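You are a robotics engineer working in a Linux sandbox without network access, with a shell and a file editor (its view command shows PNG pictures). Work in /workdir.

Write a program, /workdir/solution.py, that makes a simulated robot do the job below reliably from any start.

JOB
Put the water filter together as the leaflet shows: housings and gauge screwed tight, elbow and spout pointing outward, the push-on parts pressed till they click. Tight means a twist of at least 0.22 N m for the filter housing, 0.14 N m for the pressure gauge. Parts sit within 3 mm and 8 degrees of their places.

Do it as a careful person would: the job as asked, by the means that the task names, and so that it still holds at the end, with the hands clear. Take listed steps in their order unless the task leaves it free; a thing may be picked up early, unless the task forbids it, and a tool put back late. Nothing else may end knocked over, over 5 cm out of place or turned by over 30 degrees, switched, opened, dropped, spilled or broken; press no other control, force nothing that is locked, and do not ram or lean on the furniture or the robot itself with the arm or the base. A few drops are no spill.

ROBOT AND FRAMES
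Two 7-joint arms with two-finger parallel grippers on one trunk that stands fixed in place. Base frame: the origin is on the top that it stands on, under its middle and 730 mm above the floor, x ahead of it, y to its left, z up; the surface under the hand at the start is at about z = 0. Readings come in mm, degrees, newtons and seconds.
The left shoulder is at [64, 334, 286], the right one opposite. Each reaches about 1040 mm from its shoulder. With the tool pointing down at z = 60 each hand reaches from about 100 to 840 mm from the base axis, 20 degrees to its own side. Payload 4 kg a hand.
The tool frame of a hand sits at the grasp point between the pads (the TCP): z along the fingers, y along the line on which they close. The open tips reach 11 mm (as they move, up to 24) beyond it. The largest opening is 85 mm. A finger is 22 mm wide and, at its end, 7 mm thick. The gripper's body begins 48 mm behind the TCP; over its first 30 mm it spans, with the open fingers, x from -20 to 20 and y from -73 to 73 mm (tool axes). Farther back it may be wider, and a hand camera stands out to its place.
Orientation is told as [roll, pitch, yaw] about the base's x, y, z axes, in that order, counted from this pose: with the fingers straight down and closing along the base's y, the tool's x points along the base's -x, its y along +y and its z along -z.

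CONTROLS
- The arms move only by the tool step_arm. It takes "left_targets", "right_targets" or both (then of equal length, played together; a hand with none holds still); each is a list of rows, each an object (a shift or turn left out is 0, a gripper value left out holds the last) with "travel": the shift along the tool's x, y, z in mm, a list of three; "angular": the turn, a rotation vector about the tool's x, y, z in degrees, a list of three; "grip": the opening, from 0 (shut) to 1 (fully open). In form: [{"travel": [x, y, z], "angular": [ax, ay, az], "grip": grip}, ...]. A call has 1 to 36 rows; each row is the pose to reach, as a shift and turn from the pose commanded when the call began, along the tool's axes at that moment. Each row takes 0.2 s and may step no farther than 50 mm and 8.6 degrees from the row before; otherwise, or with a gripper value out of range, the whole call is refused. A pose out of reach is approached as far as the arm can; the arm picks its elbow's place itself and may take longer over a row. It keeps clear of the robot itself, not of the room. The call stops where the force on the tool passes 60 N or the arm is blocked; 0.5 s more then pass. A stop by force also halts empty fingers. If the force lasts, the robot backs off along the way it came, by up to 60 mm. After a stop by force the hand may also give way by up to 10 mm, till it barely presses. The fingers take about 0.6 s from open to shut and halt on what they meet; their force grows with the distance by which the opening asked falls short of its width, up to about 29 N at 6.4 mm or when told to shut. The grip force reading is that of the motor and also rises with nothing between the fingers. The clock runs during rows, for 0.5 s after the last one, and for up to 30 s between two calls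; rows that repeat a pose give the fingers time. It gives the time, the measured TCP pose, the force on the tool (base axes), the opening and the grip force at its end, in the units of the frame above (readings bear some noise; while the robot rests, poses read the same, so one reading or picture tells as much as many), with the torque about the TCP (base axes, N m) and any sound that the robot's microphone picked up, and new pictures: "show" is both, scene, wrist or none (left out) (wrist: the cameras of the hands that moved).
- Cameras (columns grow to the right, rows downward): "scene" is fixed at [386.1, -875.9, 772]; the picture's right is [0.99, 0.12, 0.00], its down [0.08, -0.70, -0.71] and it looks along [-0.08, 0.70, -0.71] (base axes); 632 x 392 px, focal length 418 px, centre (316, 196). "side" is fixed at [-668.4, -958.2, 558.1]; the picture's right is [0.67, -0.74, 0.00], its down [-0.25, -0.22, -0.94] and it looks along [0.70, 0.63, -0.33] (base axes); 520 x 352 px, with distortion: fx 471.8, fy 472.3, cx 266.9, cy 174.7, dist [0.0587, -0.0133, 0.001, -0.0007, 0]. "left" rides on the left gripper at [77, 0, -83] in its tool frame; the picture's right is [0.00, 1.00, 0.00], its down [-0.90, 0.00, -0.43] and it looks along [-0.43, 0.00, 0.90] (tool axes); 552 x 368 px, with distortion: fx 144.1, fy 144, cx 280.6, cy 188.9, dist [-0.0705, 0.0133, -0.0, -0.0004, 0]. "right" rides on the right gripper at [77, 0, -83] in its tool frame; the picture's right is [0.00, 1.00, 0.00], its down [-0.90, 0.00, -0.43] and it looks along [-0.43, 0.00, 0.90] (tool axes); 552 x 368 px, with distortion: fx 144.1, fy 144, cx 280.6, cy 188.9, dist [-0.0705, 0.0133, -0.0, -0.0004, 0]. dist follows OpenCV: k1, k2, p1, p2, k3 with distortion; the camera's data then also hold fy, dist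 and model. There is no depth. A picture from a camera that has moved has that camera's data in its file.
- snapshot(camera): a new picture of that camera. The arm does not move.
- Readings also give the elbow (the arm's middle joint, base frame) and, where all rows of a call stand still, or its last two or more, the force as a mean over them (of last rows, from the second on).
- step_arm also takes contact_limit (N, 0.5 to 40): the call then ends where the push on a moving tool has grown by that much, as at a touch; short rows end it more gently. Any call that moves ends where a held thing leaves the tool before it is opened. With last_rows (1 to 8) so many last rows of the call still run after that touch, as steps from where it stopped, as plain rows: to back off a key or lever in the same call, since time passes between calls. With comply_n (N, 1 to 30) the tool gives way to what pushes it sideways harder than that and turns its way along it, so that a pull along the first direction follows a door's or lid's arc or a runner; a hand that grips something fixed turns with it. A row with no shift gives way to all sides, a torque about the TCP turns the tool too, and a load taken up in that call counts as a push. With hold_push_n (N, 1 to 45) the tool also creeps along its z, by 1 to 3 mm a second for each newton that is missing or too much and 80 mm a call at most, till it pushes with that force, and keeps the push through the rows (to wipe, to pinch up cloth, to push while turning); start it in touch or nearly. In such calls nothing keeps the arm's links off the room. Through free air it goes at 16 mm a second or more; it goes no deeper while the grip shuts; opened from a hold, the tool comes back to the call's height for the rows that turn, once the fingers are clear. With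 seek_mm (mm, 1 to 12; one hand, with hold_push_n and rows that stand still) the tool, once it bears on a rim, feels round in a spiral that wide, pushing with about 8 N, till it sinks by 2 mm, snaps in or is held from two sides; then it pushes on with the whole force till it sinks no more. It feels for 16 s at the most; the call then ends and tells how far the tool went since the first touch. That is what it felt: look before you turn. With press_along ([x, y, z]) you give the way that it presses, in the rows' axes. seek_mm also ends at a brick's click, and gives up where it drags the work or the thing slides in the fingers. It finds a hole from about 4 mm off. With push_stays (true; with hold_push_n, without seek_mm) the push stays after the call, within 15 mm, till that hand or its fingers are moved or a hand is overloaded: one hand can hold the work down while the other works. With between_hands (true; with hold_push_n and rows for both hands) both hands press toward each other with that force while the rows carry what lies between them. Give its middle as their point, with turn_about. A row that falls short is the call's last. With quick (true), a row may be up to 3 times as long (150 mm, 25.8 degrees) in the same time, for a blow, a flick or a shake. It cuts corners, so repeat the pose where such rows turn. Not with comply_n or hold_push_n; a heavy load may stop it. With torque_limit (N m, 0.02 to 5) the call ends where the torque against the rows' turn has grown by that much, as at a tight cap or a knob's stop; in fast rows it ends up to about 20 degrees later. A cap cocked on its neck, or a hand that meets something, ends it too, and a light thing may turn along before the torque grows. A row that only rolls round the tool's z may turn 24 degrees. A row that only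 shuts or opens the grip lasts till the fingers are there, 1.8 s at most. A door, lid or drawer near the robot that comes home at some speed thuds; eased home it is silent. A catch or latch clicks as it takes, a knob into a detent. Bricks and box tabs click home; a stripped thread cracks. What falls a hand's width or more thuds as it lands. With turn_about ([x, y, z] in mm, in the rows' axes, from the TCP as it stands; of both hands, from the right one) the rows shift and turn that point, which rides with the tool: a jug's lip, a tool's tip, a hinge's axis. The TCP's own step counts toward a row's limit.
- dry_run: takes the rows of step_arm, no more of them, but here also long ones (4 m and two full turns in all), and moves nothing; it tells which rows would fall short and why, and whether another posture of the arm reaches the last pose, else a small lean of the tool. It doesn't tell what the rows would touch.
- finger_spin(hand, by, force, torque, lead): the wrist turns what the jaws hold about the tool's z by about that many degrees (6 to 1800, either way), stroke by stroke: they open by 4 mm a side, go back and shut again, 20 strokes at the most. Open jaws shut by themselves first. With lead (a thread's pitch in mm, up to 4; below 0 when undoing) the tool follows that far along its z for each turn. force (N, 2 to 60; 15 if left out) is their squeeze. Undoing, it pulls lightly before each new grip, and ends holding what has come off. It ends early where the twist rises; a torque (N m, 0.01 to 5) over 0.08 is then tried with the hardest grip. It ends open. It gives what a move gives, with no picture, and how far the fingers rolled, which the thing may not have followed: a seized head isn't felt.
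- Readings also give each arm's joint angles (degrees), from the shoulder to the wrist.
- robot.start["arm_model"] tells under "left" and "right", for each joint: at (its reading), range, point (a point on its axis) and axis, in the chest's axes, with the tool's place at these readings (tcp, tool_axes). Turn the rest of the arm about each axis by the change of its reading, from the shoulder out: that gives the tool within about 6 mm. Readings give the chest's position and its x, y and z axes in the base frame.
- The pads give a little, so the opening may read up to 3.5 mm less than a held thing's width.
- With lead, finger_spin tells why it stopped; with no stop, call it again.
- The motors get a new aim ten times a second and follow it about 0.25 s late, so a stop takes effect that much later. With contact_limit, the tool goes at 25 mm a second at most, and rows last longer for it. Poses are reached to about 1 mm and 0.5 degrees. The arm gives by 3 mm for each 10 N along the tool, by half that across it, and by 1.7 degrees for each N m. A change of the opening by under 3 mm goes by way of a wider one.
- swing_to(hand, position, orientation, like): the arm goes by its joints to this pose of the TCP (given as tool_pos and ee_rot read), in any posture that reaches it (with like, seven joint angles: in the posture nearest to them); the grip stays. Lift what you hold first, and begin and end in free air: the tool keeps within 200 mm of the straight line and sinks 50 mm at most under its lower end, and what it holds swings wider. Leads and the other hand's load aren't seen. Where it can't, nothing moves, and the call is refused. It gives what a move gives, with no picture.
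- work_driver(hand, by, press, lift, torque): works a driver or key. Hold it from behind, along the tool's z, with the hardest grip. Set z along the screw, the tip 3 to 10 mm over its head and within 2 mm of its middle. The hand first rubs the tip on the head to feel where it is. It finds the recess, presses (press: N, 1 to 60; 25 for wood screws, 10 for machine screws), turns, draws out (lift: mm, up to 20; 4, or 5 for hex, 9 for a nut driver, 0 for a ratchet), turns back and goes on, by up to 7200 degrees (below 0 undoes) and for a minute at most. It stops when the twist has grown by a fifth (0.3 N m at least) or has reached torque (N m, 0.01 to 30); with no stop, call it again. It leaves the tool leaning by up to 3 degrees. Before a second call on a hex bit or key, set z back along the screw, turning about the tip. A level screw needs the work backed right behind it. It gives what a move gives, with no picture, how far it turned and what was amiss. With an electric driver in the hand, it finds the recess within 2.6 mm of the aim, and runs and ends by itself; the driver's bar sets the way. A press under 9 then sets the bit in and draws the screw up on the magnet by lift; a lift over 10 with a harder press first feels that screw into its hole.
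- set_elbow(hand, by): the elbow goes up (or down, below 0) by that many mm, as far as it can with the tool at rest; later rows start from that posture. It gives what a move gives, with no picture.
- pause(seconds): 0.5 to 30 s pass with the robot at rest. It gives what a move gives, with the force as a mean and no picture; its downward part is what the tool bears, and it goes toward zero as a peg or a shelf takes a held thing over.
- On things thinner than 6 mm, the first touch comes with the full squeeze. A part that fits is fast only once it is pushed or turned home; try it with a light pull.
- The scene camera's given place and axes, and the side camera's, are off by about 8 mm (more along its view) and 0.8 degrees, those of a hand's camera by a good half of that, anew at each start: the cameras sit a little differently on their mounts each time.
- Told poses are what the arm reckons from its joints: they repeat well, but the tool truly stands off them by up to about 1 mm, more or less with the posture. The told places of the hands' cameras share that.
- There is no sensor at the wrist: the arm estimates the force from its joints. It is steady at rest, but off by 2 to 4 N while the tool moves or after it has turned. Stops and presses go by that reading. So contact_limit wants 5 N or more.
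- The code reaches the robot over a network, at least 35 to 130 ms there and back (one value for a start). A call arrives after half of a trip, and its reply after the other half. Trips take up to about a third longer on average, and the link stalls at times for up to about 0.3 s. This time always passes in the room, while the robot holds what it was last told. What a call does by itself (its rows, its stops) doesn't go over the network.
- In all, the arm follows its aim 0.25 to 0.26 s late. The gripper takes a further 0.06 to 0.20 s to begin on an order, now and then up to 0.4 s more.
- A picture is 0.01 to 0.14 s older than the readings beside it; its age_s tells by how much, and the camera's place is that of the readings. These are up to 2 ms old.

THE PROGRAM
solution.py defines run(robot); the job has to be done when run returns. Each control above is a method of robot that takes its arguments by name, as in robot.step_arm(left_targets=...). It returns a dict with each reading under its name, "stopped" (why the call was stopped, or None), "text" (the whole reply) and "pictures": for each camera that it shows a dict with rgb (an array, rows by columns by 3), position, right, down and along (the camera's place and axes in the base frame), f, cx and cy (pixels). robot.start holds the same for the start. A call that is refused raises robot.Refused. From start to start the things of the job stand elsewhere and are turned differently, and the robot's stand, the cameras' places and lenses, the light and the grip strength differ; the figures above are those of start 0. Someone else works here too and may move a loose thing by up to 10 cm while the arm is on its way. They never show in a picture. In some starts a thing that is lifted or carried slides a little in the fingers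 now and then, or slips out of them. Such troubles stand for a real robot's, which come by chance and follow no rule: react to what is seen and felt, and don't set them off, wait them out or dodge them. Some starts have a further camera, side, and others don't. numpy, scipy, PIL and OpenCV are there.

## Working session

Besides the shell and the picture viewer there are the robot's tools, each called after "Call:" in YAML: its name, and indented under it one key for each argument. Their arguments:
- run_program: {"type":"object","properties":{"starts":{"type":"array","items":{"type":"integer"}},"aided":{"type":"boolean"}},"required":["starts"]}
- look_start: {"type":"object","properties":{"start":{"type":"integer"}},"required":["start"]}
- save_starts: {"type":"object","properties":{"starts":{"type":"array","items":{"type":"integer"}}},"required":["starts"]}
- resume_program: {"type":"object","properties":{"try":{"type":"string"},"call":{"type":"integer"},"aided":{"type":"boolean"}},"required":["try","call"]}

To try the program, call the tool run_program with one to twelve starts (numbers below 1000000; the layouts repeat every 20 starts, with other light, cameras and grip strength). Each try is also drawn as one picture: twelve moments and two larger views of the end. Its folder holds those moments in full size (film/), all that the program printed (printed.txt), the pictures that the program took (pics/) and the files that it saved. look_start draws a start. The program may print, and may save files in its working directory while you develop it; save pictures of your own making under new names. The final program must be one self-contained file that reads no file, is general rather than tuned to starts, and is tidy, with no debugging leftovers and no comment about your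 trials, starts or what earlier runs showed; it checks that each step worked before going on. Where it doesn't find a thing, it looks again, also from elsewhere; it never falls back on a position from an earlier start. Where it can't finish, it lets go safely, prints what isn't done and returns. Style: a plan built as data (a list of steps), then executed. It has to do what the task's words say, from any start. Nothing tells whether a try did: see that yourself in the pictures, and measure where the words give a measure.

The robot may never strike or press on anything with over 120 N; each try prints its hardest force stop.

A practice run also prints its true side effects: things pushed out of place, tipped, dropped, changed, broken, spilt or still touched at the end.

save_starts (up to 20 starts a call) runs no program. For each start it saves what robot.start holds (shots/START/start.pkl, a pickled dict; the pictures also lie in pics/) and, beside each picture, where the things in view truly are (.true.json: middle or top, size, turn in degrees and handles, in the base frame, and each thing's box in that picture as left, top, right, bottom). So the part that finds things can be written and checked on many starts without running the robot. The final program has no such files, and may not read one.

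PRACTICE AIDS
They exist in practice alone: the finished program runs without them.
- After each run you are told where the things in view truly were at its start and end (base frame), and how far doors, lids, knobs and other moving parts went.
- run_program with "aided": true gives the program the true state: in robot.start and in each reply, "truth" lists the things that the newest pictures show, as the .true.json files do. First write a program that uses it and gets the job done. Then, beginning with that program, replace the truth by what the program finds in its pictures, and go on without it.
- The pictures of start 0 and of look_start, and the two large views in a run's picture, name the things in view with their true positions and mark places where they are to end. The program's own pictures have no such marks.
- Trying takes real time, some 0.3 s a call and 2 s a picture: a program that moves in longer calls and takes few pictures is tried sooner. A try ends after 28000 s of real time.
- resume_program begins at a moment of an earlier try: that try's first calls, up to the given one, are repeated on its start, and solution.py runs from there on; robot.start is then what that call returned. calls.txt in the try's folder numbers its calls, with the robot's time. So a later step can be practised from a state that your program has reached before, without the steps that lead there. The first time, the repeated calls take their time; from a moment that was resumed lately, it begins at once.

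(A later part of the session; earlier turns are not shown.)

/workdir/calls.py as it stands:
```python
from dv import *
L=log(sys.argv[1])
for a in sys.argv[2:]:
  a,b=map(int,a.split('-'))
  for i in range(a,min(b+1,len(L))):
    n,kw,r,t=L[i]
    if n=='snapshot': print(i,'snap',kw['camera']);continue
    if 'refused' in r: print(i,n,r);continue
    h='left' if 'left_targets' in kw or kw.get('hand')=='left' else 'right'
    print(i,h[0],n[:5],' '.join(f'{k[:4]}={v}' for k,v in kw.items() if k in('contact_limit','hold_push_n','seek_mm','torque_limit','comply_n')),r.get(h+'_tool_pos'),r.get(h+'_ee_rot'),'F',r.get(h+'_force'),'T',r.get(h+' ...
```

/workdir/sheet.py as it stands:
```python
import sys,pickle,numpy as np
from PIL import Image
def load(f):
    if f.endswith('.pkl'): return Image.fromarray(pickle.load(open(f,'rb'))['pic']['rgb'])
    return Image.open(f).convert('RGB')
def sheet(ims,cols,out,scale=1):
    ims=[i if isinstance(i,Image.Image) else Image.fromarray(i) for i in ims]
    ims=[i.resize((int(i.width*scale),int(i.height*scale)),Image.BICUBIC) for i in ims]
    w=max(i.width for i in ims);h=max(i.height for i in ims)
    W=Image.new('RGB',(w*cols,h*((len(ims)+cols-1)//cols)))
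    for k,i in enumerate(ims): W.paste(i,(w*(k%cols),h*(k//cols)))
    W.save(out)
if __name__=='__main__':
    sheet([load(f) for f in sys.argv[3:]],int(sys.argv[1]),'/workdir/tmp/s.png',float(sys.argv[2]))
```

```bash
cd /workdir; cat src/70_bench.py
```

```text
# ---------------------------------------------------------------- what is on the table

class Bench:
    """Keeps track of the base and the parts."""

    def __init__(self, robot):
        self.robot = robot
        self.hands = [Hand(robot, "left"), Hand(robot, "right")]
        self.sighted = []       # the hands whose cameras are calibrated
        self.table = Table()
        self.base = None
        self.loose, self.rack, self.done = [], [], []
        self.places = []        # where the parts stood at first

    def parts(self):
        return self.loose + [Part(step.kind, step.pose(self.base)) for step in self.done]

    def missing(self):
        known = self.parts() + [hand.held for hand in self.hands if hand.held]
        return Counter(step.kind for step in PLAN) - Counter(part.kind for part in known)

    def plate(self):
        return Block((-140, -75, 0), (140, 75, PLATE), self.base)

    def obstacles(self, part):
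        """What stands around a part, leaving out what it goes on."""
        shapes = [shape for other in self.parts() if other is not part for shape in other.bulk()]
        shapes += [Cylinder(23, 0, 55, self.base @ shift(*station)) for station in STATIONS]
        shapes += [Cylinder(14, 0, 54, self.base @ shift(*port)) for port in (INLET, PRESSURE, MONTH, FLOW, OUTLET)]
        shapes = [shape for shape in shapes if apart(shape.place, part.pose) > 5]
        return shapes + FIXTURES + self.rack + [self.plate()] * int(part.pose[2, 3] < PLATE - 3 or part.lying())

    def screens(self, part=None):
        """What may stand in the way of a view of a part, or of the base."""
        tall = [other for other in self.parts() if other.kind.height > 10 and not (part and apart(other.pose, part.pose) < 5)]
        return [(FIXTURES + [shape for other in tall for shape in other.bulk()], np.eye(4))]

    def approaches(self, part, play, turning=False, grasps=None):
        grasps, obstacles = grasps or grasps_for(part, self.sighted), self.obstacles(part)
        heights = self.table.heights * (self.table.clearance(obstacles + part.bulk() + [self.plate()]) > 20)
        heights = ndimage.grey_dilation(ndimage.grey_opening(heights, 2), 3)
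        return approaches(part, grasps, obstacles, lambda points: points[:, 2] < self.table.at(heights, points),
                          play, turning)

    def area(self):
        """The cells between the base and the parts; the leaflet and the wall stand outside them."""
        corners = carry(self.base, lattice((-160, 160), (-100, 100), [0]).reshape(-1, 3))
        return self.table.hull([*corners, *self.places, *(part.pose[:3, 3] for part in self.loose)])

    def send(self, hand, goal):
        """Long ways lead over the base, so that they cut no corner of what stands around."""
        for other in self.hands:
            if other is not hand:
                other.park()
        hand.rise()
        if not hand.parked() and min(apart(*ends) for ends in combinations((hand.pose, self.base, goal), 2)) > 200:
            height, roll = max(hand.pose[2, 3], goal[2, 3]) + 10, hand.stance(goal)[2]
            hand.travel(self.above(hand, self.base[:3, 3], height, roll))
        hand.travel(goal)

    def lookouts(self, hand, height):
        """The cells above which a hand can hover with any roll."""
        wrists = self.table.grid + hand.wrist(tool_pose(height * UP, 0))
        return ((self.table.distance(hand.shoulder) > 230) & (np.linalg.norm(wrists, axis=2) < LONGEST_SPAN - 25)
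                & (hand.passes(wrists) > 190) & (self.table.distance((-40, 0)) > 180) & (self.table.grid[..., 0] > 0))

    def above(self, hand, point, height, roll):
        """The pose nearest to a point at which a hand can hover."""
        away = np.where(self.lookouts(hand, height), self.table.distance(point), np.inf)
        bearing, out, *_ = hand.stance(tool_pose(self.table.grid.reshape(-1, 3)[away.argmin()], 0))
        return hand.spot(bearing, out, height, roll)

    def set_up(self):
        """Finds the base, calibrates the hands' cameras on it, and then finds the parts."""
        pictures = self.robot.start["pictures"]
        views = [hand.view(pictures[hand.side]) for hand in self.hands]
        for attempt in self.base_views(views):
            self.base = find_base(attempt)
            if self.base is not None:
                break
        else:
            raise Trouble("the filter base was not found")
        for hand in sorted(self.hands, key=lambda hand: -apart(shift(*hand.shoulder), self.base)):
            views += self.calibrate(hand)
        if not self.sighted:
            raise Trouble("the hands' cameras could not be calibrated")
        self.search(KINDS, [view for view in views if view.camera.white is not None], self.base, 600)
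        self.places = [part.pose[:3, 3] for part in self.loose]

    def base_views(self, first):
        """Views in which to look for the base, from further places as they are asked for."""
        yield first
        fixed = [picture for name, picture in self.robot.start["pictures"].items() if name in ("scene", "side")]
        yield [View(picture, Camera(picture)) for picture in fixed]
        for bearing, hand in product((-35, 10, 55), self.hands):
            self.send(hand, hand.spot(bearing * np.sign(hand.shoulder[1]), 320, 340, 0))
            yield [hand.look()]

    def calibrate(self, hand):
        views = []
        aside = np.cross(UP, unit(self.base[:3, 3] - hand.shoulder * (1, 1, 0)))
        sense = np.copysign(1, hand.stance(hand.pose)[2])
        for roll, offset in ((110, 60), (0, -100), (-110, 60)):
            self.send(hand, self.above(hand, self.base[:3, 3] + offset * aside, CLEAR_HEIGHT + 17, sense * roll))
            views.append(hand.look())
        base, support = calibrate(hand.camera, views, self.base)
        if support > 0.45:
            self.base = base
            self.sighted.append(hand)
            learn_colours(views, base)
        return views

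    def recognise(self, views, sure):
        """Adds the missing parts of which the views are that sure."""
        def allowed(places):
            return self.table.at(top, places) & (clearance(taken, places * (1, 1, 0)) > kind.radius - 4)

        top = ndimage.binary_dilation(self.table.margin(), iterations=3) | self.area()
        for kind in KINDS:
            taken = FIXTURES + [self.plate()] + [part.bulk()[0] for part in self.loose]
            levels = (RACK_TOP, 0) if kind is RING else (0,)
            found = [sighting for level in levels if self.missing()[kind]
                     for sighting in sightings(views, kind, level, allowed, self.screens())]
            for belief, pose in sorted(found, key=lambda sighting: -sighting[0]):
                if belief > sure and self.missing()[kind] and all(apart(pose, part.pose) > 20 for part in self.loose):
                    self.loose.append(Part(kind, pose))
        rings = [part.pose for part in self.loose if part.kind is RING and part.pose[2, 3] > RACK_TOP / 2]
        if len(rings) > 1:
            along = np.degrees(np.arctan2(*(rings[1] - rings[0])[1::-1, 3]))
            self.rack = [Block((-10, -32, -RACK_TOP), (10, 32, 0), shift(*ring[:3, 3]) @ turn(z=along))
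                         for ring in rings]

    def next_lookout(self, views, wanted, level):
        """The hand and the pose from which to see most of the wanted cells at that level."""
        table, height, options = self.table, 230 + 0.7 * level, []
        wanted = wanted * np.exp(-1.5 * sum(table.sight(view, level, 1.3) for view in views))
        safe = self.area() & (table.margin() > 60)
        for yaw in range(0, 360, 45):
            eye = carry(turn(z=yaw), self.hands[0].camera.mount[:3, 3])
            offsets = (lattice(*[range(-400, 401, table.CELL)] * 2, [0])[:, :, 0] - eye) @ turn(z=yaw)[:3, :2]
            field = np.exp(-((offsets / (0.5, 0.9) / (height - eye[2] - level)) ** 2).sum(2))
            gain = cv2.filter2D(wanted, -1, field) * safe
            for view in views:
                gain *= np.clip(table.distance(view.pose[:3, 3] - eye) / 100, 0.1, 1)
            for hand in self.sighted:
                outward = unit((table.grid - hand.shoulder)[..., :2]) @ unit(eye[:2])
                own = gain * self.lookouts(hand, height) * (outward > -0.85) * (0.6 if hand.parked() else 1)
                options.append((own.max(), hand, tool_pose(table.grid.reshape(-1, 3)[own.argmax()] + height * UP, yaw)))
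        gain, hand, pose = max(options, key=lambda option: option[0])
        if gain <= 0:
            raise Trouble("there is no place to look from")
        return hand, pose

    def search(self, kinds, views, centre, radius):
        """Looks around a pose from ever new places till no part of these kinds is missing."""
        table, known = self.table, list(self.loose)
        for view in views:
            table.take_in(view)
        for sure in np.linspace(0.34, 0.26, 12):
            self.loose = list(known)
            self.recognise(views, sure)
            sought = [kind.height for kind in self.missing() if kind in kinds]
            if not sought:
                return
            near = np.clip((radius + 100 - table.distance(centre[:3, 3])) / 250, 0, 1)
            hand, pose = self.next_lookout(views, near * ndimage.binary_dilation(table.margin()), max(sought))
            self.send(hand, pose)
            views.append(hand.look())
            table.take_in(views[-1])

    def unchanged(self, view, around):
        """Whether the parts near a pose still stand where they stood; those that don't are found again."""
        gone = []
        for part in self.loose:
            match, weight = likeness(view, part.kind, part.pose[None, :3, 3], self.screens(part))
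            if apart(part.pose, around) < 200 and weight > 0.8 and match < 0.15 and self.spot(part, view) is None:
                gone.append(part)
        if gone:
            self.find_again(gone, view)
        return not gone

    def find_again(self, parts, view):
        self.loose = [part for part in self.loose if part not in parts]
        self.search([part.kind for part in parts], [view], parts[0].pose, 150)

    def spot(self, part, view):
        """The pose at which a view shows a part, if that is near the last one."""
        pose, support = fit_standing([view], part.kind, part.pose, self.screens(part))
        match, _ = likeness(view, part.kind, pose[None, :3, 3], self.screens(part))
        return pose if support > (0.3 if match > 0.15 else 0.5) else None

    def follow(self, part, view):
        """Measures a part anew; tells whether it is still about where it was."""
        pose = self.spot(part, view)
        if pose is None:
            self.find_again([part], view)
            return False
        turned = wrap(heading(pose) - heading(part.pose), part.kind.period or 360)
        before, part.pose = part.pose, shift(*pose[:3, 3]) @ turn(z=heading(part.pose) + turned)
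        return apart(before, pose) < 6 and abs(turned) < 12

    def follow_base(self, view, hand):
        """Measures the base anew; tells whether it is still about where it was."""
        others = self.screens() + ([(Part(hand.held.kind, hand.load()).bulk(), np.eye(4))] if hand.held else [])
        before = self.base
        pose, support = fit([view], BASE, before, (3, 3, 0, 0, 0, 1), others=others)
        for offset in ((0, 0), (-100, 100), (-100, -100), (100, 0)):
            if support < 0.36:
                self.send(hand, self.above(hand, before[:2, 3] + offset, 330, hand.stance(hand.pose)[2]))
                pose, support = spot_base(hand.look(), before)
        if support < 0.36:
            raise Trouble("the filter base is not where it was")
        self.base = upright(pose)
        return apart(before, pose) < 6 and abs(wrap(heading(pose) - heading(before))) < 3
```

```bash
cd /workdir; cat src/80_work.py; cat devhook.py b_full.py x_drop.py
```

```text
# ---------------------------------------------------------------- handling the parts

OPEN_TO_TAKE, OPEN_TO_LEAVE = 16, 8     # how much wider than a part the fingers open


def stopover(bench, kind, source, target=None):
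    """A free spot on which to stand a part, from which it can be taken on to the target: (cost, grasp, pose)."""
    table = bench.table
    shapes = FIXTURES + bench.rack + [bench.plate()] + [shape for part in bench.loose for shape in part.bulk()]
    room = np.minimum(table.clearance(shapes), table.margin() - 20)
    merit = np.minimum(room, 110) - 0.05 * table.distance(bench.base[:3, 3])
    for ways in filter(None, (source, target)):
        best = min(ways, key=lambda grasp: ways[grasp].cost)
        handy = 680 if best.lean in SIDE_LEANS else 450
        merit -= 0.5 * np.maximum(abs(table.distance(best.hand.shoulder) - handy) - 130, 0)
    merit[(room < kind.radius + 25) | ~bench.area()] = -np.inf
    found = [(np.inf, None, None)]
    while len(found) < 9 and np.isfinite(merit.max()):
        point = table.grid.reshape(-1, 3)[merit.argmax()]
        merit[table.distance(point) < 70] = -np.inf
        for yaw in range(0, 360, 90) if kind.arm else (0,):
            pose = shift(*point) @ turn(z=yaw)
            cost, grasp = best_grasp(source, bench.approaches(Part(kind, pose), OPEN_TO_TAKE, grasps=list(source)))
            if grasp and target:
                cost += min(best_grasp(bench.approaches(Part(kind, pose), OPEN_TO_TAKE), target)[0], 60)
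            found.append((cost, grasp, pose))
    return min(found, key=lambda way: way[0])


def choose(bench, step):
    """The part to take for a step, the grasp and its spin, and where to stand it first if it needs a new grip."""
    if bench.missing()[step.kind]:
        bench.search([step.kind], [], bench.base, 650)
    parts = [part for part in bench.loose if part.kind is step.kind]
    in_the_way = [part for part in parts if apart(part.pose, step.pose(bench.base)) < 10]
    sources = {part: bench.approaches(part, OPEN_TO_TAKE) for part in in_the_way or parts}
    if not sources:
        raise Trouble(f"no {step.kind.name} was found")
    target = bench.approaches(Part(step.kind, step.pose(bench.base)), OPEN_TO_LEAVE, bool(step.thread))
    if not target:
        raise Trouble(f"the place of the {step.kind.name} is out of reach")
    routes = [(*best_grasp(source, target), None, part) for part, source in sources.items()]
    if min(route[0] for route in routes) > min(way.cost for way in target.values()) + 10:
        routes += [(*stopover(bench, step.kind, source, target), part) for part, source in sources.items() if source]
    cost, grasp, stand, part = min(routes, key=lambda route: route[0])
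    if not np.isfinite(cost):
        raise Trouble(f"the {step.kind.name} is out of reach")
    return part, grasp, sources[part][grasp].spin, stand


def take(bench, part, grasp, spin):
    """Picks a part up.  It is looked at all the way down; if it has moved, this gives up and returns False."""
    hand, kind = grasp.hand, part.kind
    just_above = (2 * kind.radius if part.lying() else kind.height - kind.grip) + 15

    def tool(above=0):
        return shift(z=above) @ grasp.tool(part, spin)

    bench.send(hand, tool(CLEAR_HEIGHT - part.pose[2, 3]))
    view = hand.look()
    bench.table.take_in(view)
    if not (bench.unchanged(view, part.pose) and bench.follow(part, view)):
        return False
    hand.move(tool(just_above), width=kind.width + OPEN_TO_TAKE)
    hand.check_at(tool(just_above))
    if not bench.follow(part, hand.look()):
        return False
    hand.move(tool(just_above - 10))
    hand.move(tool(), pace=5, contact_limit=10)
    if not bench.follow(part, hand.look()):
        return False
    hand.check_at(tool())
    hand.grip(0)
    hand.held = Part(kind, inverse(hand.pose) @ part.pose @ turn(z=spin))
    hand.held.pose[1, 3] = 0
    hand.grasp = grasp
    hand.check_load()
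    bench.loose.remove(part)
    hand.rise()
    return True


def measure_load(hand, view):
    """Measures how the held part sits in the fingers; it may have slid or swung between the pads."""
    kind, pose = hand.held.kind, hand.held.pose
    level = tool_pose(carry(hand.pose, (0, 0, tip_reach(kind.width) - 8)), heading(hand.pose))
    pivot = inverse(hand.pose) @ level

    def moved(p):
        return pivot @ nudge(p) @ inverse(pivot) @ pose

    def placed(p, view):
        return inverse(view.camera.mount) @ moved(p)

    spin = 3 * bool(kind.arm)
    firm, firm_support = align([view], kind.shapes, placed, (1, 0.5, 0.1, 0, 0.1, spin), (3, 2, 2))
    slid, slid_support = align([view], kind.shapes, placed, (4, 0.5, 4, 0, 4, spin), (9, 7, 5, 4, 3, 2, 2))
    hand.held.pose = moved(slid if slid_support > firm_support + 0.2 else firm)


def bring(bench, hand, pose, turning=False):
    """Carries the held part high above a pose; returns its approach."""
    way = bench.approaches(Part(hand.held.kind, pose), OPEN_TO_LEAVE, turning, [hand.grasp]).get(hand.grasp)
    if not way:
        raise Trouble(f"there is no room to put the {hand.held.kind.name} down")
    bench.send(hand, shift(z=CLEAR_HEIGHT - pose[2, 3]) @ pose @ turn(z=way.spin) @ inverse(hand.held.pose))
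    return way


def let_go(hand):
    kind, hand.left_at, hand.held = hand.held.kind, hand.load(), None
    hand.grip(kind.width + OPEN_TO_LEAVE)
    if hand.grasp.lean in SIDE_LEANS:
        hand.move(shift(*unit(hand.pose[:2, 2]) * -(kind.radius + 25)) @ hand.pose, pace=10)
    hand.lift(kind.height - kind.grip + 25, pace=15)


def stand_down(bench, hand, pose):
    """Stands the held part on the table."""
    kind = hand.held.kind
    pose = pose @ turn(z=bring(bench, hand, pose).spin)
    measure_load(hand, hand.look())
    hand.move(shift(z=12) @ pose @ inverse(hand.held.pose))
    hand.move(shift(z=-18) @ hand.pose, pace=2, contact_limit=6)
    let_go(hand)
    bench.loose.append(Part(kind, pose))


def top_offset(bench, hand, step, view):
    """How far a tall part on which a step's part goes leans off its place."""
    for part in bench.parts()[len(bench.loose):]:
        if apart(part.pose, step.pose(bench.base)) < 1 and part.kind.height > 50 < step.seat:
            others = bench.screens(part) + [(Part(step.kind, hand.load()).bulk(), np.eye(4))]
            pose, support = fit([view], part.kind.shapes[1:], part.pose, (2, 2, 0, 0, 0, 0), others=others)
            return (pose - part.pose)[:3, 3] * (support > 0.4)
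    return np.zeros(3)


def line_up(bench, hand, step):
    """Brings the held part just above its place on the base, by sight; returns the approach."""
    for _ in range(3):
        way = bring(bench, hand, step.pose(bench.base), bool(step.thread))
        for above in (15, 4, 4, 4):
            view = hand.look()
            measure_load(hand, view)
            if not bench.follow_base(view, hand):
                break
            aim = shift(*top_offset(bench, hand, step, view)) @ step.pose(bench.base, step.mouth + above)
            close = above < 15 and apart(hand.load(), aim) < 2.5
            tool = aim @ turn(z=way.spin) @ inverse(hand.held.pose)
            hand.move(tool)
            hand.check_at(tool)
            if close:
                return way
    raise Trouble(f"the {step.kind.name} could not be lined up")


def peck(hand, aim):
    """A part that has caught on a rim is lifted and set down at ever new spots round the aim, till it sinks."""
    caught = hand.pose[2, 3]
    spots = lattice(range(-3, 4), range(-3, 4)).reshape(-1, 2) @ ((0.8, 0), (0.4, 0.7))
    for spot in sorted(spots, key=np.linalg.norm)[:37]:
        hand.lift(5)
        hand.move(shift(*spot, caught + 1.5 - aim[2, 3]) @ aim)
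        hand.move(shift(*spot, caught - 3.5 - aim[2, 3]) @ aim, pace=2)
        if hand.pose[2, 3] < caught - 1.7:
            return True
        caught = hand.pose[2, 3]
    return False


def put_on(hand, step):
    """Lowers the held part to its seat or to the start of its thread; on a frail part it stops short of the seat."""
    hand.sounds.clear()
    aim = hand.pose
    rest = step.seat + (step.thread[0] * step.thread[1] if step.thread else 5 * step.frail)
    end = aim[2, 3] - min(hand.load()[2, 3] - rest, hand.tips()[2] - PLATE)
    for _ in range(4):
        hand.lift(end - 1.5 - hand.pose[2, 3], pace=1.5 if step.frail else 3, contact_limit=6)
        if not step.frail:
            hand.press(7)
        if hand.pose[2, 3] < end + (9 if step.snug else 3):
            return
        if not peck(hand, aim):
            break
    raise Trouble(f"the {step.kind.name} does not go on")


def push_home(hand, step):
    """Sets the finger tips on top of the held ring and pushes it to its seat."""
    kind, hand.left_at, hand.held = hand.held.kind, hand.load(), None
    hand.grip(kind.width + OPEN_TO_LEAVE)
    hand.lift(step.mouth + kind.height + 2 - hand.tips()[2])
    hand.grip(kind.width - 5)
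    hand.lift(step.seat + kind.height - 2 - hand.tips()[2], pace=3, contact_limit=12)
    for force in (15, 25, 35):
        hand.press(force)
        if hand.tips()[2] < step.seat + kind.height + 1.5:
            break
    hand.lift(30, pace=10)
    hand.grip(kind.width + OPEN_TO_LEAVE)


def press_till_click(hand, travel):
    """Goes down in small steps, so that the push ends with the click."""
    before = len(hand.sounds)
    for _ in range(travel):
        hand.lift(-1)
        if hand.sounds[before:]:
            break
    hand.lift(travel + 5)


def tap(hand, top):
    """Presses on a point with the edge of the shut fingers."""
    hand.grip(0)
    if tilt(hand.pose @ FINGERS_DOWN) < 4:
        hand.move(max(hand.pose @ turn(y=5), hand.pose @ turn(y=-5), key=hand.reaches))
    hand.move(shift(*(top + 3 * UP - hand.tips())) @ hand.pose, pace=10)
    press_till_click(hand, 11)


def fit_gently(bench, hand, step):
    """Drops a part onto a frail one and taps it home.

    A frail part that has unlatched does not latch again under its load, so that is lifted off and used to press it.
    """
    held = hand.held
    for _ in range(6):
        line_up(bench, hand, step)
        put_on(hand, step)
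        seated = shift(z=step.seat - hand.load()[2, 3]) @ hand.pose
        if not hand.sounds:
            let_go(hand)
        if not hand.sounds:
            tap(hand, carry(seated @ held.pose, step.kind.height * UP))
        if "snap" in hand.sounds:
            if "pop" in hand.sounds:
                print(f"Not done: the part under the {step.kind.name} has unlatched.")
            return
        if not hand.held:
            hand.move(shift(z=25) @ seated, width=step.kind.width + OPEN_TO_LEAVE)
            hand.move(seated, pace=5)
            hand.held = held
            hand.grip(0)
        hand.lift(step.mouth + 6 - hand.load()[2, 3], pace=3)
        for height in (step.mouth + 6, step.mouth + 2):
            hand.move(shift(z=height - step.seat) @ seated @ shift(y=8))
        press_till_click(hand, 9)
    raise Trouble(f"the {step.kind.name} does not click home")


def click_home(hand, step):
    for force in (12, 20):
        if hand.sounds[-1:] != ["snap"]:
            hand.press(force)
    if hand.sounds[-1:] != ["snap"]:
        raise Trouble(f"the {step.kind.name} does not click home")
    top = carry(hand.load(), step.kind.height * UP)
    let_go(hand)
    for _ in range(3):
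        if "pop" in hand.sounds:
            hand.sounds.clear()
            tap(hand, top)


def stroke(hand, axis, angle, sink, **options):
    """Turns the hand clockwise about an upright axis while it sinks; returns how far it turned, and if it was stopped."""
    start = hand.pose
    down, about = -start[2, :3], carry(inverse(start), axis)
    pace = 8
    if tilt(start @ FINGERS_DOWN) < 2:
        down, about, pace = UP, np.zeros(3), 16 if angle > 0 else 24
    rows = [{"travel": (k * sink * down).tolist(), "angular": (k * angle * down).tolist()}
            for k in np.linspace(0, 1, int(abs(angle) / pace) + 2)[1:]]
    stopped = hand.play(rows, turn_about=about.tolist(), **options)["stopped"]
    return angle / 2 + wrap(heading(start) - heading(hand.pose) - angle / 2), bool(stopped)


def screw_tight(hand, step, sweep):
    """Turns the held part down its thread, stroke by stroke.

    Returns True when the twist stops the hand twice running, and False when the fingers have turned well beyond
    the thread's end: they slip on a part only when it is tighter than need be.
    """
    pitch, turns, torque = step.thread
    held, first, axis = hand.held, hand.pose, hand.load()[:3, 3]
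    total, stops = 0, 0
    while total < 360 * turns + 400:
        turned, stopped = stroke(hand, axis, sweep, pitch * sweep / 360, torque_limit=torque)
        total += turned
        stops = stops * (turned < 30) + 1 if stopped else 0
        if stops >= 2 and total > 360 * turns - 300:
            return True
        if stops == 6:
            break
        hand.held = None
        hand.grip(step.kind.width + OPEN_TO_LEAVE)
        if stopped and turned < sweep - 35:
            turned = 0
        stroke(hand, axis, -turned, 0)
        hand.move(shift(z=-pitch * min(total / 360, turns)) @ first)
        hand.held = held
        hand.grip(0)
    return False


def check_seated(bench, hand, step):
    """Looks at a part that has been let go; one that stands proud counts as loose again."""
    kind, view, others = step.kind, hand.look(), bench.screens() + [(BASE, bench.base)]
    home = shift(*hand.left_at[:2, 3], step.seat) @ turn(z=heading(step.pose(bench.base)))
    spread = (1, 1, 5, 4 * step.snug, 4 * step.snug, 4 * bool(kind.arm))
    fits = [fit([view], kind.shapes, shift(z=proud) @ home, spread, others=others) for proud in (0, 9)]
    pose, support = fits[fits[1][1] > fits[0][1] + 0.1]
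    if 0 < support < 0.2:
        raise Trouble(f"the {kind.name} is not on its place")
    if support > 0.45 and (pose[2, 3] > step.seat + 4.5 or abs(wrap(heading(pose) - heading(home))) > 7):
        if step.snug:
            raise DeadEnd(f"the {kind.name} does not go down to its seat")
        bench.loose.append(Part(kind, shift(z=pose[2, 3]) @ upright(pose)))
        raise Trouble(f"the {kind.name} does not sit right")


def screw_on(bench, hand, step):
    way = line_up(bench, hand, step)
    put_on(hand, step)
    try:
        tight = screw_tight(hand, step, way.sweep)
        let_go(hand)
        if not tight:
            check_seated(bench, hand, step)
    except (Trouble, bench.robot.Refused) as trouble:
        hand.held = None
        hand.grip(step.kind.width + OPEN_TO_LEAVE)
        raise DeadEnd(trouble) from trouble


def fetch(bench, step):
    """Takes a part for a step, with a new grip on the way if need be; returns the hand that has it."""
    for _ in range(8):
        part, grasp, spin, stand = choose(bench, step)
        if take(bench, part, grasp, spin):
            if stand is None:
                return grasp.hand
            stand_down(bench, grasp.hand, stand)
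    raise Trouble(f"the {step.kind.name} could not be picked up")


def fit_part(bench, hand, step):
    if step.frail:
        fit_gently(bench, hand, step)
    elif step.thread:
        screw_on(bench, hand, step)
        return
    else:
        line_up(bench, hand, step)
        put_on(hand, step)
        if step.clicks:
            click_home(hand, step)
        elif step.snug:
            push_home(hand, step)
        else:
            hand.press(3)
            let_go(hand)
    check_seated(bench, hand, step)


def back_off(bench):
    """Lifts the hands clear and stands what they hold on the table."""
    for hand in bench.hands:
        if hand.held:
            hand.lift(20, pace=3)
            hand.rise()
            cost, _, pose = stopover(bench, hand.held.kind, {hand.grasp: Approach(0, 0)})
            if not np.isfinite(cost):
                raise DeadEnd(f"there is no room to put the {hand.held.kind.name} down")
            stand_down(bench, hand, pose)
        hand.rise()


def carry_out(bench, step):
    for attempts_left in reversed(range(4)):
        try:
            back_off(bench)
            fit_part(bench, fetch(bench, step), step)
            return
        except (Trouble, bench.robot.Refused) as trouble:
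            if isinstance(trouble, DeadEnd) or not attempts_left:
                raise


def run(robot):
    bench = Bench(robot)
    try:
        bench.set_up()
        for step in PLAN[len(bench.done):]:
            carry_out(bench, step)
            bench.done.append(step)
    except (Trouble, robot.Refused) as trouble:
        print(f"Stopped: {trouble}. Not done:", ", ".join(step.kind.name for step in PLAN[len(bench.done):]))
    with suppress(Trouble, robot.Refused):
        back_off(bench)
    for hand in bench.hands:
        with suppress(Trouble, robot.Refused):
            hand.park()
import pickle as _pk, time as _tm
class Proxy:
    def __init__(s,robot):
        s._r=robot; s.start=robot.start; s.Refused=robot.Refused; s._f=open('log.pkl','wb'); s._t=_tm.time(); s._put('start',{},robot.start); s.last=robot.start; s.n=0
    def _put(s,name,kw,r):
        r=dict(r)
        if r.get('pictures'): r['pictures']={k:dict(p,rgb=cv2.imencode('.png',np.asarray(p['rgb']))[1]) for k,p in r['pictures'].items()}
        _pk.dump((name,kw,r,_tm.time()-s._t),s._f); s._f.flush()
    def __getattr__(s,name):
        def f(**kw):
            s.n+=1
            try: r=getattr(s._r,name)(**kw)
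            except s.Refused as e:
                print('REFUSED',name,e,kw); s._put(name,kw,dict(refused=str(e))); raise
            s._put(name,kw,r)
            if 'clock' in r: s.last=r
            if name=='swing_to':
                dq=np.array(r[kw['hand']+'_joint angles'])-kw['like']
                if r['stopped'] or abs(dq).max()>25: print('  swing',r['stopped'],dq.round())
            return r
        return f
import copy as _cp, os as _os, traceback as _tb
np.set_printoptions(suppress=True,precision=1,linewidth=200)
_T=open('trace.txt','w');_R=[None];_N=[0]
def _say(*a): print(f'[{_R[0].n}|{_R[0].last["clock"]:.0f}]',*a,file=_T,flush=True)
def _six(M): return np.r_[M[:3,3],rotation_vector(M)]
def _p(M): return np.r_[M[:3,3],heading(M)]
def _wrap(owner,name,after=None,before=None):
    f=getattr(owner,name) if owner else globals()[name]
    def g(*a,**k):
        b=before(*a,**k) if before else None
        r=f(*a,**k)
        if after: after(r,b,*a,**k)
        return r
    if owner: setattr(owner,name,g)
    else: globals()[name]=g
_A=[];_Lk=[]
_wrap(None,'align',lambda r,b,*a,**k:_A.append(r))
_wrap(None,'likeness',lambda r,b,*a,**k:_Lk.append(r[0][0]))
_wrap(None,'choose',lambda r,b,bench,step:_say('CHOOSE',PLAN.index(step),step.kind.name,_p(r[0].pose),r[1].hand.side,'lean',r[1].lean,'tw',r[1].twist,'yaw',round(r[2]),'via',None if r[3] is None else _p(r[3])))
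_wrap(Bench,'follow',lambda r,b,s,part,view:_say(' follow',r,_p(part.pose)-b,'sup %.2f like %.2f'%(_A[-1][1],_Lk[-1])),lambda s,part,view:_p(part.pose))
_wrap(Bench,'follow_base',lambda r,b,s,*a:_say(' base',r,_p(s.base)-b,'sup %.2f'%_A[-1][1]),lambda s,*a:_p(s.base))
_wrap(Bench,'find_again',None,lambda s,parts,*a:_say(' LOST',[(p.kind.name,_p(p.pose)) for p in parts],'sup %.2f like %.2f'%(_A[-1][1],_Lk[-1])))
_wrap(Bench,'search',lambda r,b,s,views,*a:_say('SEARCH',len(views),'missing',[k.name for k in s.missing()],[(p.kind.name,_p(p.pose).round().astype(int).tolist()) for p in s.loose if p not in b]),lambda s,*a:list(s.loose))
_wrap(None,'measure_load',lambda r,b,hand,*a:_say(' load',_six(inverse(b)@hand.held.pose),'sup %.2f %.2f'%(_A[-2][1],_A[-1][1]),_A[-1][0]),lambda hand,*a:hand.held.pose)
_wrap(Hand,'press',lambda r,b,s,f,**k:_say(' press',f,'seek' if k else '',b,'->',s.load()[:3,3] if s.held else s.pose[:3,3],r.get('heard') or '',(r['stopped'] or '')[30:70]),lambda s,*a,**k:s.load()[:3,3] if s.held else s.pose[:3,3])
_wrap(None,'stroke',lambda r,b,hand,axis,angle,*a,**k:k and _say(' stroke',angle,round(r[0]),r[1],'F',_R[0].last[hand.side+'_force'],'T',_R[0].last[hand.side+'_ft_torque'][2],_R[0].last.get('heard') or ''))
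_wrap(None,'check_seated',lambda r,b,*a:_say(' seated',_A[-2][0],'sup %.2f %.2f'%(_A[-2][1],_A[-1][1]),a[1].sounds))
_wrap(None,'peck',lambda r,b,hand,aim:_say(' peck',(_R[0].n-b[0])//3,'caught %.1f'%b[1],'found',(hand.pose-aim)[:2,3],hand.sounds),lambda hand,aim:(_R[0].n,hand.load()[2,3]))
_wrap(None,'put_on',lambda r,b,hand,*a:_say(' on',hand.load()[:3,3],hand.sounds))
_wrap(None,'press_till_click',lambda r,b,hand,*a:_say(' click',_R[0].n-b,hand.sounds),lambda *a:_R[0].n)
_wrap(None,'back_off',None,lambda bench:[bench.robot.snapshot(camera=c) for c in ('left','right','scene')])
_wrap(Trouble,'__init__',None,lambda s,*a:_say('TROUBLE',*a))
class _Pk(_pk.Pickler):
    def persistent_id(s,o):
        if isinstance(o,Proxy): return ('robot',)
        if isinstance(o,Kind) and o in KINDS: return ('kind',KINDS.index(o))
        if isinstance(o,Step): return ('step',PLAN.index(o))
        if isinstance(o,type) and globals().get(o.__name__) is o and o.__name__!='Counter': return ('cls',o.__name__)
class _Up(_pk.Unpickler):
    def persistent_load(s,p): return _R[0] if p[0]=='robot' else KINDS[p[1]] if p[0]=='kind' else PLAN[p[1]] if p[0]=='step' else globals()[p[1]]
def _save(bench,step):
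    _say('STEP',PLAN.index(step),step.kind.name,'real',round(_tm.time()-_R[0]._t))
    with open(f'state_{_R[0].n}.pkl','wb') as f: _Pk(f,2).dump(bench.__dict__)
_wrap(None,'carry_out',None,_save)
_run=run
def run(robot):
    global PLAN
    _R[0]=robot=Proxy(robot)
    if RESUME:
        st=_pk.load(open(_os.path.dirname(RESUME)+'/log.pkl','rb'))[2]
        if 'arm_model' not in st: st=_pk.load(open('/workdir/shots/0/start.pkl','rb'))
        robot.start={**st,**{k:v for k,v in robot.pause(seconds=0.5).items() if k!='pictures'}}
        def set_up(s):
            s.__dict__.update(_Up(open(RESUME,'rb')).load())
            for h in s.hands: h.sounds=[];h.note(robot.start)
        Bench.set_up=set_up
    try: _run(robot)
    except Exception: print(_tb.format_exc()[-350:])
    print('real',round(_tm.time()-robot._t))
_wrap(None,'top_offset',lambda r,b,*a:a[2].seat>100 and _say(' top',r,'sup %.2f'%_A[-1][1]))
_wrap(None,'screw_tight',lambda r,b,hand,*a:_say(' tight',r,hand.sounds))
_wrap(Bench,'next_lookout',lambda r,b,s,v,w,level:_say(' look',r[0].side,_p(r[1]),[k.name for k in s.missing()][:4]))
def _run(robot):
    bench=Bench(robot);bench.set_up()
    for step in PLAN[:3]:
        carry_out(bench,step);bench.done.append(step)
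    for kind in [WHITE,HOUSING,SPOUT,ELBOW,GAUGE,VALVE,CAP,SCREEN,KNOB,MARKER]:
        try:
            part=[p for p in bench.loose if p.kind is kind][0];src=bench.approaches(part,16)
            c,g,pose=stopover(bench,kind,src)
            if not take(bench,part,g,src[g].spin): continue
            h=g.hand;bring(bench,h,pose);h.held=None;h.grip(85);robot.pause(seconds=2)
            V=[h.look()];n=[robot.n]
            for i in range(2):
                hh,p=bench.next_lookout(V,np.clip((250-bench.table.distance(pose[:3,3]))/250,0,1),30);bench.send(hh,p);V.append(hh.look());n.append(robot.n)
            _say('DROP',KINDS.index(kind),*pose[:2,3],*n);_save(bench,PLAN[3])
            bench.rack.append(Cylinder(50,0,1,pose))
        except Exception as e: _say('ERR',_tb.format_exc()[-300:])
```

```bash
cd /workdir; cat dv.py; ls runs | tail -20; grep -n "" runs/024_start65/trace.txt | tail -40
```

```text
import pickle,json,glob,time,sys
from core import *
from sheet import sheet
np.set_printoptions(suppress=True,linewidth=200,precision=2)
def start(s): return pickle.load(open(f'/workdir/shots/{s}/start.pkl','rb'))
def toolpose(d,h):
    T=shift(*d[h+'_tool_pos']);T[:3,:3]=Rotation.from_euler('xyz',d[h+'_ee_rot'],degrees=True).as_matrix();return T@FINGERS_DOWN
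def start_views(d):
    V={}
    for n,p in d['pictures'].items():
        if n in('left','right'): T=toolpose(d,n);V[n]=View(p,Camera(p,T),T,d[n+'_gripper_width'])
        else: V[n]=View(p,Camera(p))
    return V
def truth(s):
    seen={}
    for f in glob.glob(f'/workdir/shots/{s}/pics/*.true.json'):
        for t in json.load(open(f))['things']: seen[(t['name'],tuple(t['centre']))]=t
    return list(seen.values())
def draw(v,sh,T,k=3,crop=None,im=None,col=(255,0,255)):
    if im is None: im=cv2.resize(v.rgb,None,fx=k,fy=k,interpolation=cv2.INTER_CUBIC)
    C=inverse(v.pose)@T;P,_=outline(sh,inverse(C)[:3,3]);uv0=v.pixels(carry(C,P));uv=(uv0+.5)*k-.5
    for p in np.clip(uv[v.shows(uv0)],-99,9999): cv2.circle(im,(int(round(p[0])),int(round(p[1]))),1 if k>1 else 0,col,-1)
    if crop:
        c=(uv.min(0)+uv.max(0))/2;im=cv2.getRectSubPix(im,(crop,crop),(float(round(c[0])),float(round(c[1]))))
    return im
def log(run):
    f=open(sorted(glob.glob(f'/workdir/runs/{run}/log.pkl'))[-1],'rb');L=[]
    while True:
        try: e=pickle.load(f)
        except Exception: return L
        for p in (e[2].get('pictures') or {}).values(): p['rgb']=cv2.imdecode(p['rgb'],-1)
        L.append(e)
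def log_views(L,cams=None):
    st=L[0][2];V=start_views(st);cams=cams or {n:v.camera for n,v in V.items()};out=[];last=st
    for i,(name,kw,r,t) in enumerate(L):
        if 'clock' in r: last=r
        for n,p in (r.get('pictures') or {}).items():
            v=View(p,cams[n],toolpose(last,n),last[n+'_gripper_width']) if n in('left','right') else View(p,cams[n]);v.name=n;v.i=i;v.truth=r.get('truth');out.append(v)
    return out
def data():
    D=pickle.load(open('/workdir/tmp/data.pkl','rb'))
    for d in D.values():
        for v in d['views']: v.image=None;v.memory={}
    return D
def wake(d):
    for v in d['views']: v.image=v.rgb.astype(np.float32)@OPPONENT.T
import core as _core, re
class _Up(pickle.Unpickler):
    def persistent_load(s,p): return None if p[0]=='robot' else KINDS[p[1]] if p[0]=='kind' else PLAN[p[1]] if p[0]=='step' else getattr(_core,p[1])
def state(run,n=None):
    fs=sorted(glob.glob(f'/workdir/runs/{run}/state_*.pkl'),key=lambda f:int(f.split('_')[-1][:-4]))
    if n is not None: fs=[f for f in fs if int(f.split('_')[-1][:-4])<=n][-1:]
    b=Bench.__new__(Bench);b.__dict__.update(_Up(open(fs[0],'rb')).load());return b
def view_at(L,i,b):
    j=i
    while 'clock' not in L[j][2] or 'left_tool_pos' not in L[j][2]: j-=1
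    last=L[j][2];n=L[i][1]['camera'];h=[h for h in b.hands if h.side==n][0]
    v=View(L[i][2]['pictures'][n],h.camera,toolpose(last,n),last[n+'_gripper_width']);v.name=n;v.i=i;return v
def trace(run):
    return [(int(m[1]),m[2]) for m in (re.match(r'\[(\d+)\|\d+\] +(.*)',l) for l in open(f'/workdir/runs/{run}/trace.txt')) if m]
def rect(v,centre,size=60,px=400,up=(0,0,1)):
    """undistorted view aimed at centre; returns image, projector"""
    e=v.pose[:3,3];z=unit(centre-e);x=unit(np.cross(v.pose[:3,1],z));y=np.cross(z,x);d=np.linalg.norm(centre-e)
    g=(np.arange(px)-px/2)*size/px
    P=centre+g[None,:,None]*x+g[:,None,None]*y
    im=sample(v.rgb,v.project(P),cv2.INTER_CUBIC)
    def pr(Q):
        r=Q-e;return np.c_[r@x,r@y]/(r@z)[:,None]*d*px/size+px/2
    return im,pr
def over(v,shapes,T,centre,size=70,px=400,col=(255,0,255),gamma=1,both=False):
    im,pr=rect(v,centre,size,px)
    if gamma!=1: im=(255*(im/255.)**gamma).astype(np.uint8)
    im0=im.copy()
    P,_=outline(shapes,carry(inverse(T),v.pose[:3,3]))
    for p in pr(carry(T,P)): cv2.circle(im,(int(round(p[0])),int(round(p[1]))),1,col,-1)
    return (im0,im) if both else im
class Replay:
    class Refused(Exception): pass
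    class End(Exception): pass
    def __init__(s,L,end=9999): s.L=L;s.start=L[0][2];s.n=0;s.end=end
    def __getattr__(s,name):
        def f(**kw):
            s.n+=1
            if s.n>s.end or s.L[s.n][0]!=name: raise s.End()
            return s.L[s.n][2]
        return f
def mapim(b,k=3):
    t=b.table;m=t.margin();im=np.dstack([255-t.heights*1.2]*3).astype(np.uint8);im[m>0,2]//=2;im[m>140,0]//=2
    im=cv2.resize(im,None,fx=k,fy=k,interpolation=0)
    P=lambda p:tuple(((np.array(p[:2])-t.grid[0,0,:2])/10*k+k/2).astype(int)[::-1].tolist())
    for p in b.loose: cv2.circle(im,P(p.pose[:3,3]),4,(255,0,0),-1)
    cv2.polylines(im,[np.array([P(p) for p in carry(b.base,[(-140,-75,0),(140,-75,0),(140,75,0),(-140,75,0)])])],True,(0,0,255))
    return np.ascontiguousarray(im[::-1,::-1])
022_start53
022_start54
022_start55
022_start57
022_start61
023_start43
023_start48
023_start49
023_start50
023_start51
023_start53
023_start56
023_start58
023_start59
023_start65
023_start67
023_start72
024_start50
024_start51
024_start65
13:[57|276] SEARCH 14 missing ['spout'] [('filter housing', [442, -114, 0, 0]), ('filter housing', [352, -308, 0, 0]), ('filter housing', [186, -295, 0, 0]), ('centering cap', [444, 42, 0, 0]), ('centering cap', [16, 133, 0, 0]), ('centering cap', [316, 327, 0, 0]), ('green cartridge', [447, -36, 0, 0]), ('black cartridge', [353, 236, 0, 0]), ('white cartridge', [97, 65, 0, 0]), ('sealing ring', [202, 285, 17, 0]), ('sealing ring', [204, 365, 17, 0]), ('sealing ring', [207, 445, 17, 0]), ('month marker', [330, -225, 0, 0]), ('valve knob', [499, -199, 0, 0]), ('pressure gauge', [2, -161, 0, 0]), ('inlet elbow', [146, -152, 0, -38]), ('spout collar', [239, -175, 0, 0]), ('inlet screen', [381, 152, 0, 0]), ('valve', [279, -350, 0, 75])]
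14:[57|276] STEP 0 sealing ring real 300
15:[60|276] CHOOSE 0 sealing ring [207.4 444.8  17.    0. ] left lean 15 tw 0 yaw -330 via None
16:[66|292]  follow True [-0.5  0.2  0.   0. ] sup 0.97 like 0.99
17:[68|293]  follow True [-0.  -0.3  0.   0. ] sup 0.96 like 0.99
18:[71|295]  follow True [-0.1  0.1  0.   0. ] sup 0.96 like 0.99
19:[76|305]  load [-1.   0.3  0.  -0.  -0.  -0. ] sup 0.68 0.73 [-1.5 -0.1  0.7  0.   1.1  0. ]
20:[76|305]  base True [ 0.  -0.1  0.  -0.1] sup 0.72
21:[78|306]  load [-0.1  0.1 -0.  -0.  -0.   0. ] sup 0.70 0.75 [ 0.1 -0.2 -0.1  0.   1.3  0. ]
22:[78|306]  base True [-1.6  0.1  0.  -0.1] sup 0.61
23:[81|310]  press 7  [284.7 115.6  36.7] -> [284.4 116.3  32.6]  
24:[81|310]  on [284.4 116.3  32.6] []
25:[86|317]  press 15  [288.4 111.5  58.1] -> [288.1 111.   50. ]  
26:[89|320]  seated [-0.3  0.   0.3 -0.5  0.5  0. ] sup 0.93 0.56 []
27:[89|320] STEP 1 sealing ring real 343
28:[93|321] CHOOSE 1 sealing ring [201.7 284.5  17.    0. ] right lean 8 tw 0 yaw -40 via None
29:[100|341]  follow True [-0.6  0.   0.   0. ] sup 0.96 like 0.94
30:[102|343]  follow True [-0.5  0.5  0.   0. ] sup 0.95 like 0.97
31:[105|345]  follow True [-0.6 -0.2  0.   0. ] sup 0.96 like 0.96
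32:[109|354]  load [-0.3 -0.2  0.   0.   0.   0. ] sup 0.91 0.96 [ 0.2  0.2 -0.6  0.  -0.3  0. ]
33:[109|354]  base True [ 1.  -0.1  0.   0.3] sup 0.77
34:[111|356]  load [ 0.1 -0.   0.   0.   0.  -0. ] sup 0.93 0.96 [ 0.4  0.  -0.5  0.  -0.2  0. ]
35:[111|356]  base True [-1.1 -0.2  0.  -0. ] sup 0.69
36:[114|360]  press 7  [284.5  30.2  39.8] -> [284.7  29.6  35.5]  
37:[114|360]  on [284.7  29.6  35.5] []
38:[119|367]  press 15  [287.4  31.9  58.2] -> [286.1  32.2  50.6]  
39:[122|369]  seated [ 0.5 -0.9  0.5  0.3  0.6  0. ] sup 0.92 0.86 []
40:[122|369] STEP 2 sealing ring real 393
41:[126|371] CHOOSE 2 sealing ring [204.4 364.7  17.    0. ] left lean 22 tw 0 yaw -350 via None
42:[131|384]  follow True [-0.4 -0.3  0.   0. ] sup 0.97 like 0.99
43:[133|385]  follow True [-0.   0.4  0.   0. ] sup 0.98 like 0.99
44:[136|388]  follow True [-0.4  0.2  0.   0. ] sup 0.98 like 1.00
45:[141|396]  load [-0.4  0.3  1.4 -0.  -2.6 -0. ] sup 0.68 0.95 [-0.8 -0.3 -1.4  0.   2.6  0. ]
46:[141|396]  base True [ 1.9  0.4  0.  -0.6] sup 0.69
47:[143|397]  load [ 0.   0.1 -0.  -0.  -0.   0. ] sup 0.91 0.91 [ 0.1 -0.1 -0.   0.   0.1  0. ]
48:[143|397]  base True [-1.1  0.7  0.   0.1] sup 0.62
49:[146|402]  press 7  [284.6 -54.5  33.3] -> [284.6 -54.5  33.3]  
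50:[146|402]  on [284.6 -54.5  33.3] []
51:[151|409]  press 15  [287.2 -58.7  52.7] -> [287.6 -58.5  51.4]  
52:[154|412] TROUBLE the sealing ring does not go down to its seat
```

```bash
cd /workdir; python3 calls.py 024_start65 78-89 111-122 143-154; grep -n "" runs/024_start50/trace.txt | tail -22 | cut -c1-150
```

```text
78 snap left
79 l step_  [288.0, 110.9, 63.4] [0.0, -14.7, 129.6] F [1.2, -0.8, -0.4] T 0.03 w 56.4  
80 l step_ cont=6 [287.6, 111.5, 53.9] [0.0, -14.7, 129.6] F [0.2, 0.5, 0.6] T 0.03 w 56.4  row 6 (left hand): the force on the tool changed by as much as was as
81 l step_ hold=7 [287.3, 112.1, 49.8] [0.0, -15.1, 129.6] F [-0.6, 3.2, 5.6] T -0.04 w 56.4  
82 l step_  [287.3, 112.2, 49.7] [0.0, -15.1, 129.6] F [0.4, 0.5, 1.2] T -0.01 w 64.0  
83 l step_  [287.9, 111.0, 65.9] [0.1, -14.4, 129.6] F [0.1, 0.8, 1.0] T 0.06 w 64.0  
84 l step_  [287.9, 111.0, 65.8] [0.1, -14.4, 129.6] F [0.0, 0.5, 0.8] T 0.09 w 51.2  
85 l step_ cont=12 [288.4, 111.5, 58.1] [0.1, -14.5, 129.6] F [0.2, -0.3, 0.2] T -0.02 w 46.8  row 6 (left hand): the force on the tool changed by as much as was as
86 l step_ hold=15 [288.1, 111.0, 50.0] [-0.5, -14.4, 129.8] F [0.3, 0.4, 15.0] T 0.04 w 53.2  
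87 l step_  [287.4, 111.7, 60.0] [0.1, -14.6, 129.5] F [-0.7, 0.0, 0.5] T -0.17 w 66.0  row 3 (left hand): the held thing left the tool; the commanded pose i
88 l step_  [287.3, 111.7, 60.0] [0.2, -14.6, 129.5] F [-1.1, -0.4, 0.9] T -0.24 w 64.8  
89 snap left
111 snap right
112 r step_  [286.4, 32.1, 63.3] [-0.1, -7.9, -129.9] F [0.3, -0.6, 0.4] T -0.03 w 55.6  
113 r step_ cont=6 [286.1, 32.3, 57.3] [-0.2, -7.9, -129.9] F [0.1, -0.1, -0.1] T -0.02 w 55.6  row 4 (right hand): the force on the tool changed by as much as was a
114 r step_ hold=7 [286.3, 31.8, 53.0] [-0.1, -8.1, -129.9] F [-1.7, -2.1, 3.9] T 0.0 w 55.6  
115 r step_  [286.2, 31.7, 53.1] [-0.2, -7.9, -129.9] F [-0.8, -0.4, 0.0] T -0.04 w 64.8  
116 r step_  [286.2, 32.0, 63.9] [-0.2, -7.9, -129.9] F [-0.8, -0.4, -0.1] T -0.33 w 64.8  
117 r step_  [286.2, 32.1, 63.8] [-0.2, -7.9, -129.9] F [-0.9, -0.4, 0.1] T -0.33 w 51.6  
118 r step_ cont=12 [287.4, 31.9, 58.2] [-0.1, -7.8, -129.9] F [0.9, -0.7, 3.7] T 0.17 w 50.8  row 5 (right hand): the force on the tool changed by as much as was a
119 r step_ hold=15 [286.1, 32.2, 50.6] [0.1, -7.7, -129.9] F [1.1, 0.4, 1.7] T 0.33 w 52.0  
120 r step_  [286.4, 31.7, 79.8] [0.0, -7.7, -129.9] F [0.6, -0.1, -0.9] T 0.14 w 51.6  
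121 r step_  [285.7, 32.3, 79.7] [0.0, -7.8, -129.9] F [0.6, -0.2, -0.8] T 0.18 w 64.8  
122 snap right
143 snap left
144 l step_  [286.7, -58.6, 60.6] [0.0, -24.4, 129.2] F [0.9, 0.9, 0.4] T 0.24 w 54.4  
145 l step_ cont=6 [287.5, -58.7, 49.4] [0.0, -24.2, 129.2] F [1.4, 1.7, 3.7] T 0.13 w 54.4  
146 l step_ hold=7 [287.5, -58.7, 49.4] [0.0, -24.2, 129.2] F [1.0, 2.4, 6.7] T 0.12 w 54.4  
147 l step_  [287.5, -58.7, 49.3] [0.0, -24.3, 129.2] F [0.1, 1.3, 0.1] T 0.15 w 64.0  
148 l step_  [287.4, -58.4, 64.5] [0.0, -24.3, 129.2] F [-0.8, 0.4, -0.5] T -0.08 w 63.6  
149 l step_  [287.4, -58.3, 64.5] [0.0, -24.3, 129.2] F [-1.1, 0.7, -0.6] T -0.06 w 50.8  
150 l step_ cont=12 [287.2, -58.7, 52.7] [-0.1, -24.2, 129.2] F [-0.4, -0.1, 3.8] T 0.02 w 53.2  
151 l step_ hold=15 [287.6, -58.5, 51.4] [-0.1, -24.2, 129.2] F [0.0, 1.6, 14.5] T -0.04 w 54.4  
152 l step_  [286.6, -58.2, 75.6] [0.0, -24.3, 129.2] F [0.7, -0.5, 0.1] T 0.01 w 54.4  
153 l step_  [287.0, -58.5, 75.4] [0.0, -24.3, 129.2] F [0.2, -0.4, 0.3] T -0.03 w 64.4  
154 snap left
15:[54|190]  load [ 0.1 -0.1 -0.  -0.  -0.   0. ] sup 0.72 0.76 [ 0.9  0.  -1.2  0.   1.9  0. ]
16:[54|190]  base True [-0.3 -0.2  0.   0.5] sup 0.61
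17:[57|194]  press 7  [285.3 -32.7  41.4] -> [285.4 -32.6  41.2]  
18:[96|230]  peck 13 caught 41.2 found [ 0.1 -1.8] []
19:[98|234]  press 7  [285.  -34.6  29.7] -> [285.1 -34.5  29.5]  
20:[98|234]  on [285.1 -34.5  29.5] []
21:[103|240]  press 15  [285.5 -34.1  51.4] -> [285.8 -34.   51.3]  
22:[106|242]  seated [-0.2  0.2 -0.4 -0.6 -1.1  0. ] sup 0.87 0.49 []
23:[106|242] STEP 1 sealing ring real 254
24:[110|245] CHOOSE 1 sealing ring [195.8 232.5  17.    0. ] right lean 8 tw 0 yaw -10 via None
25:[112|255]  follow True [0.6 2.1 0.  0. ] sup 0.96 like 0.96
26:[114|257]  follow True [-0.6  0.6  0.   0. ] sup 0.94 like 1.00
27:[117|260]  follow True [-0.3 -0.4  0.   0. ] sup 0.94 like 0.99
28:[121|268]  load [-2.7 -0.1  0.7 -0.  -4.  -0. ] sup 0.39 0.65 [-3.1  0.1 -0.7  0.   4.   0. ]
29:[121|268]  base True [ 0.3 -0.3  0.  -0.5] sup 0.66
30:[123|270]  load [-0.1 -0.   0.   0.  -0.   0. ] sup 0.63 0.64 [ 0.5  0.  -0.6  0.   0.5  0. ]
31:[123|270]  base True [ 0.1 -0.4  0.   0.1] sup 0.60
32:[126|274]  press 7  [ 286.3 -119.2   36.3] -> [ 286.6 -119.1   36.1]  
33:[126|274]  on [ 286.6 -119.1   36.1] []
34:[131|281]  press 15  [ 290.2 -114.8   58.3] -> [ 290.1 -115.4   56.9]  
35:[132|283]  press 25  [ 290.1 -115.4   56.9] -> [ 289.2 -113.8   49.6]  
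36:[135|286] TROUBLE the sealing ring does not go down to its seat
```

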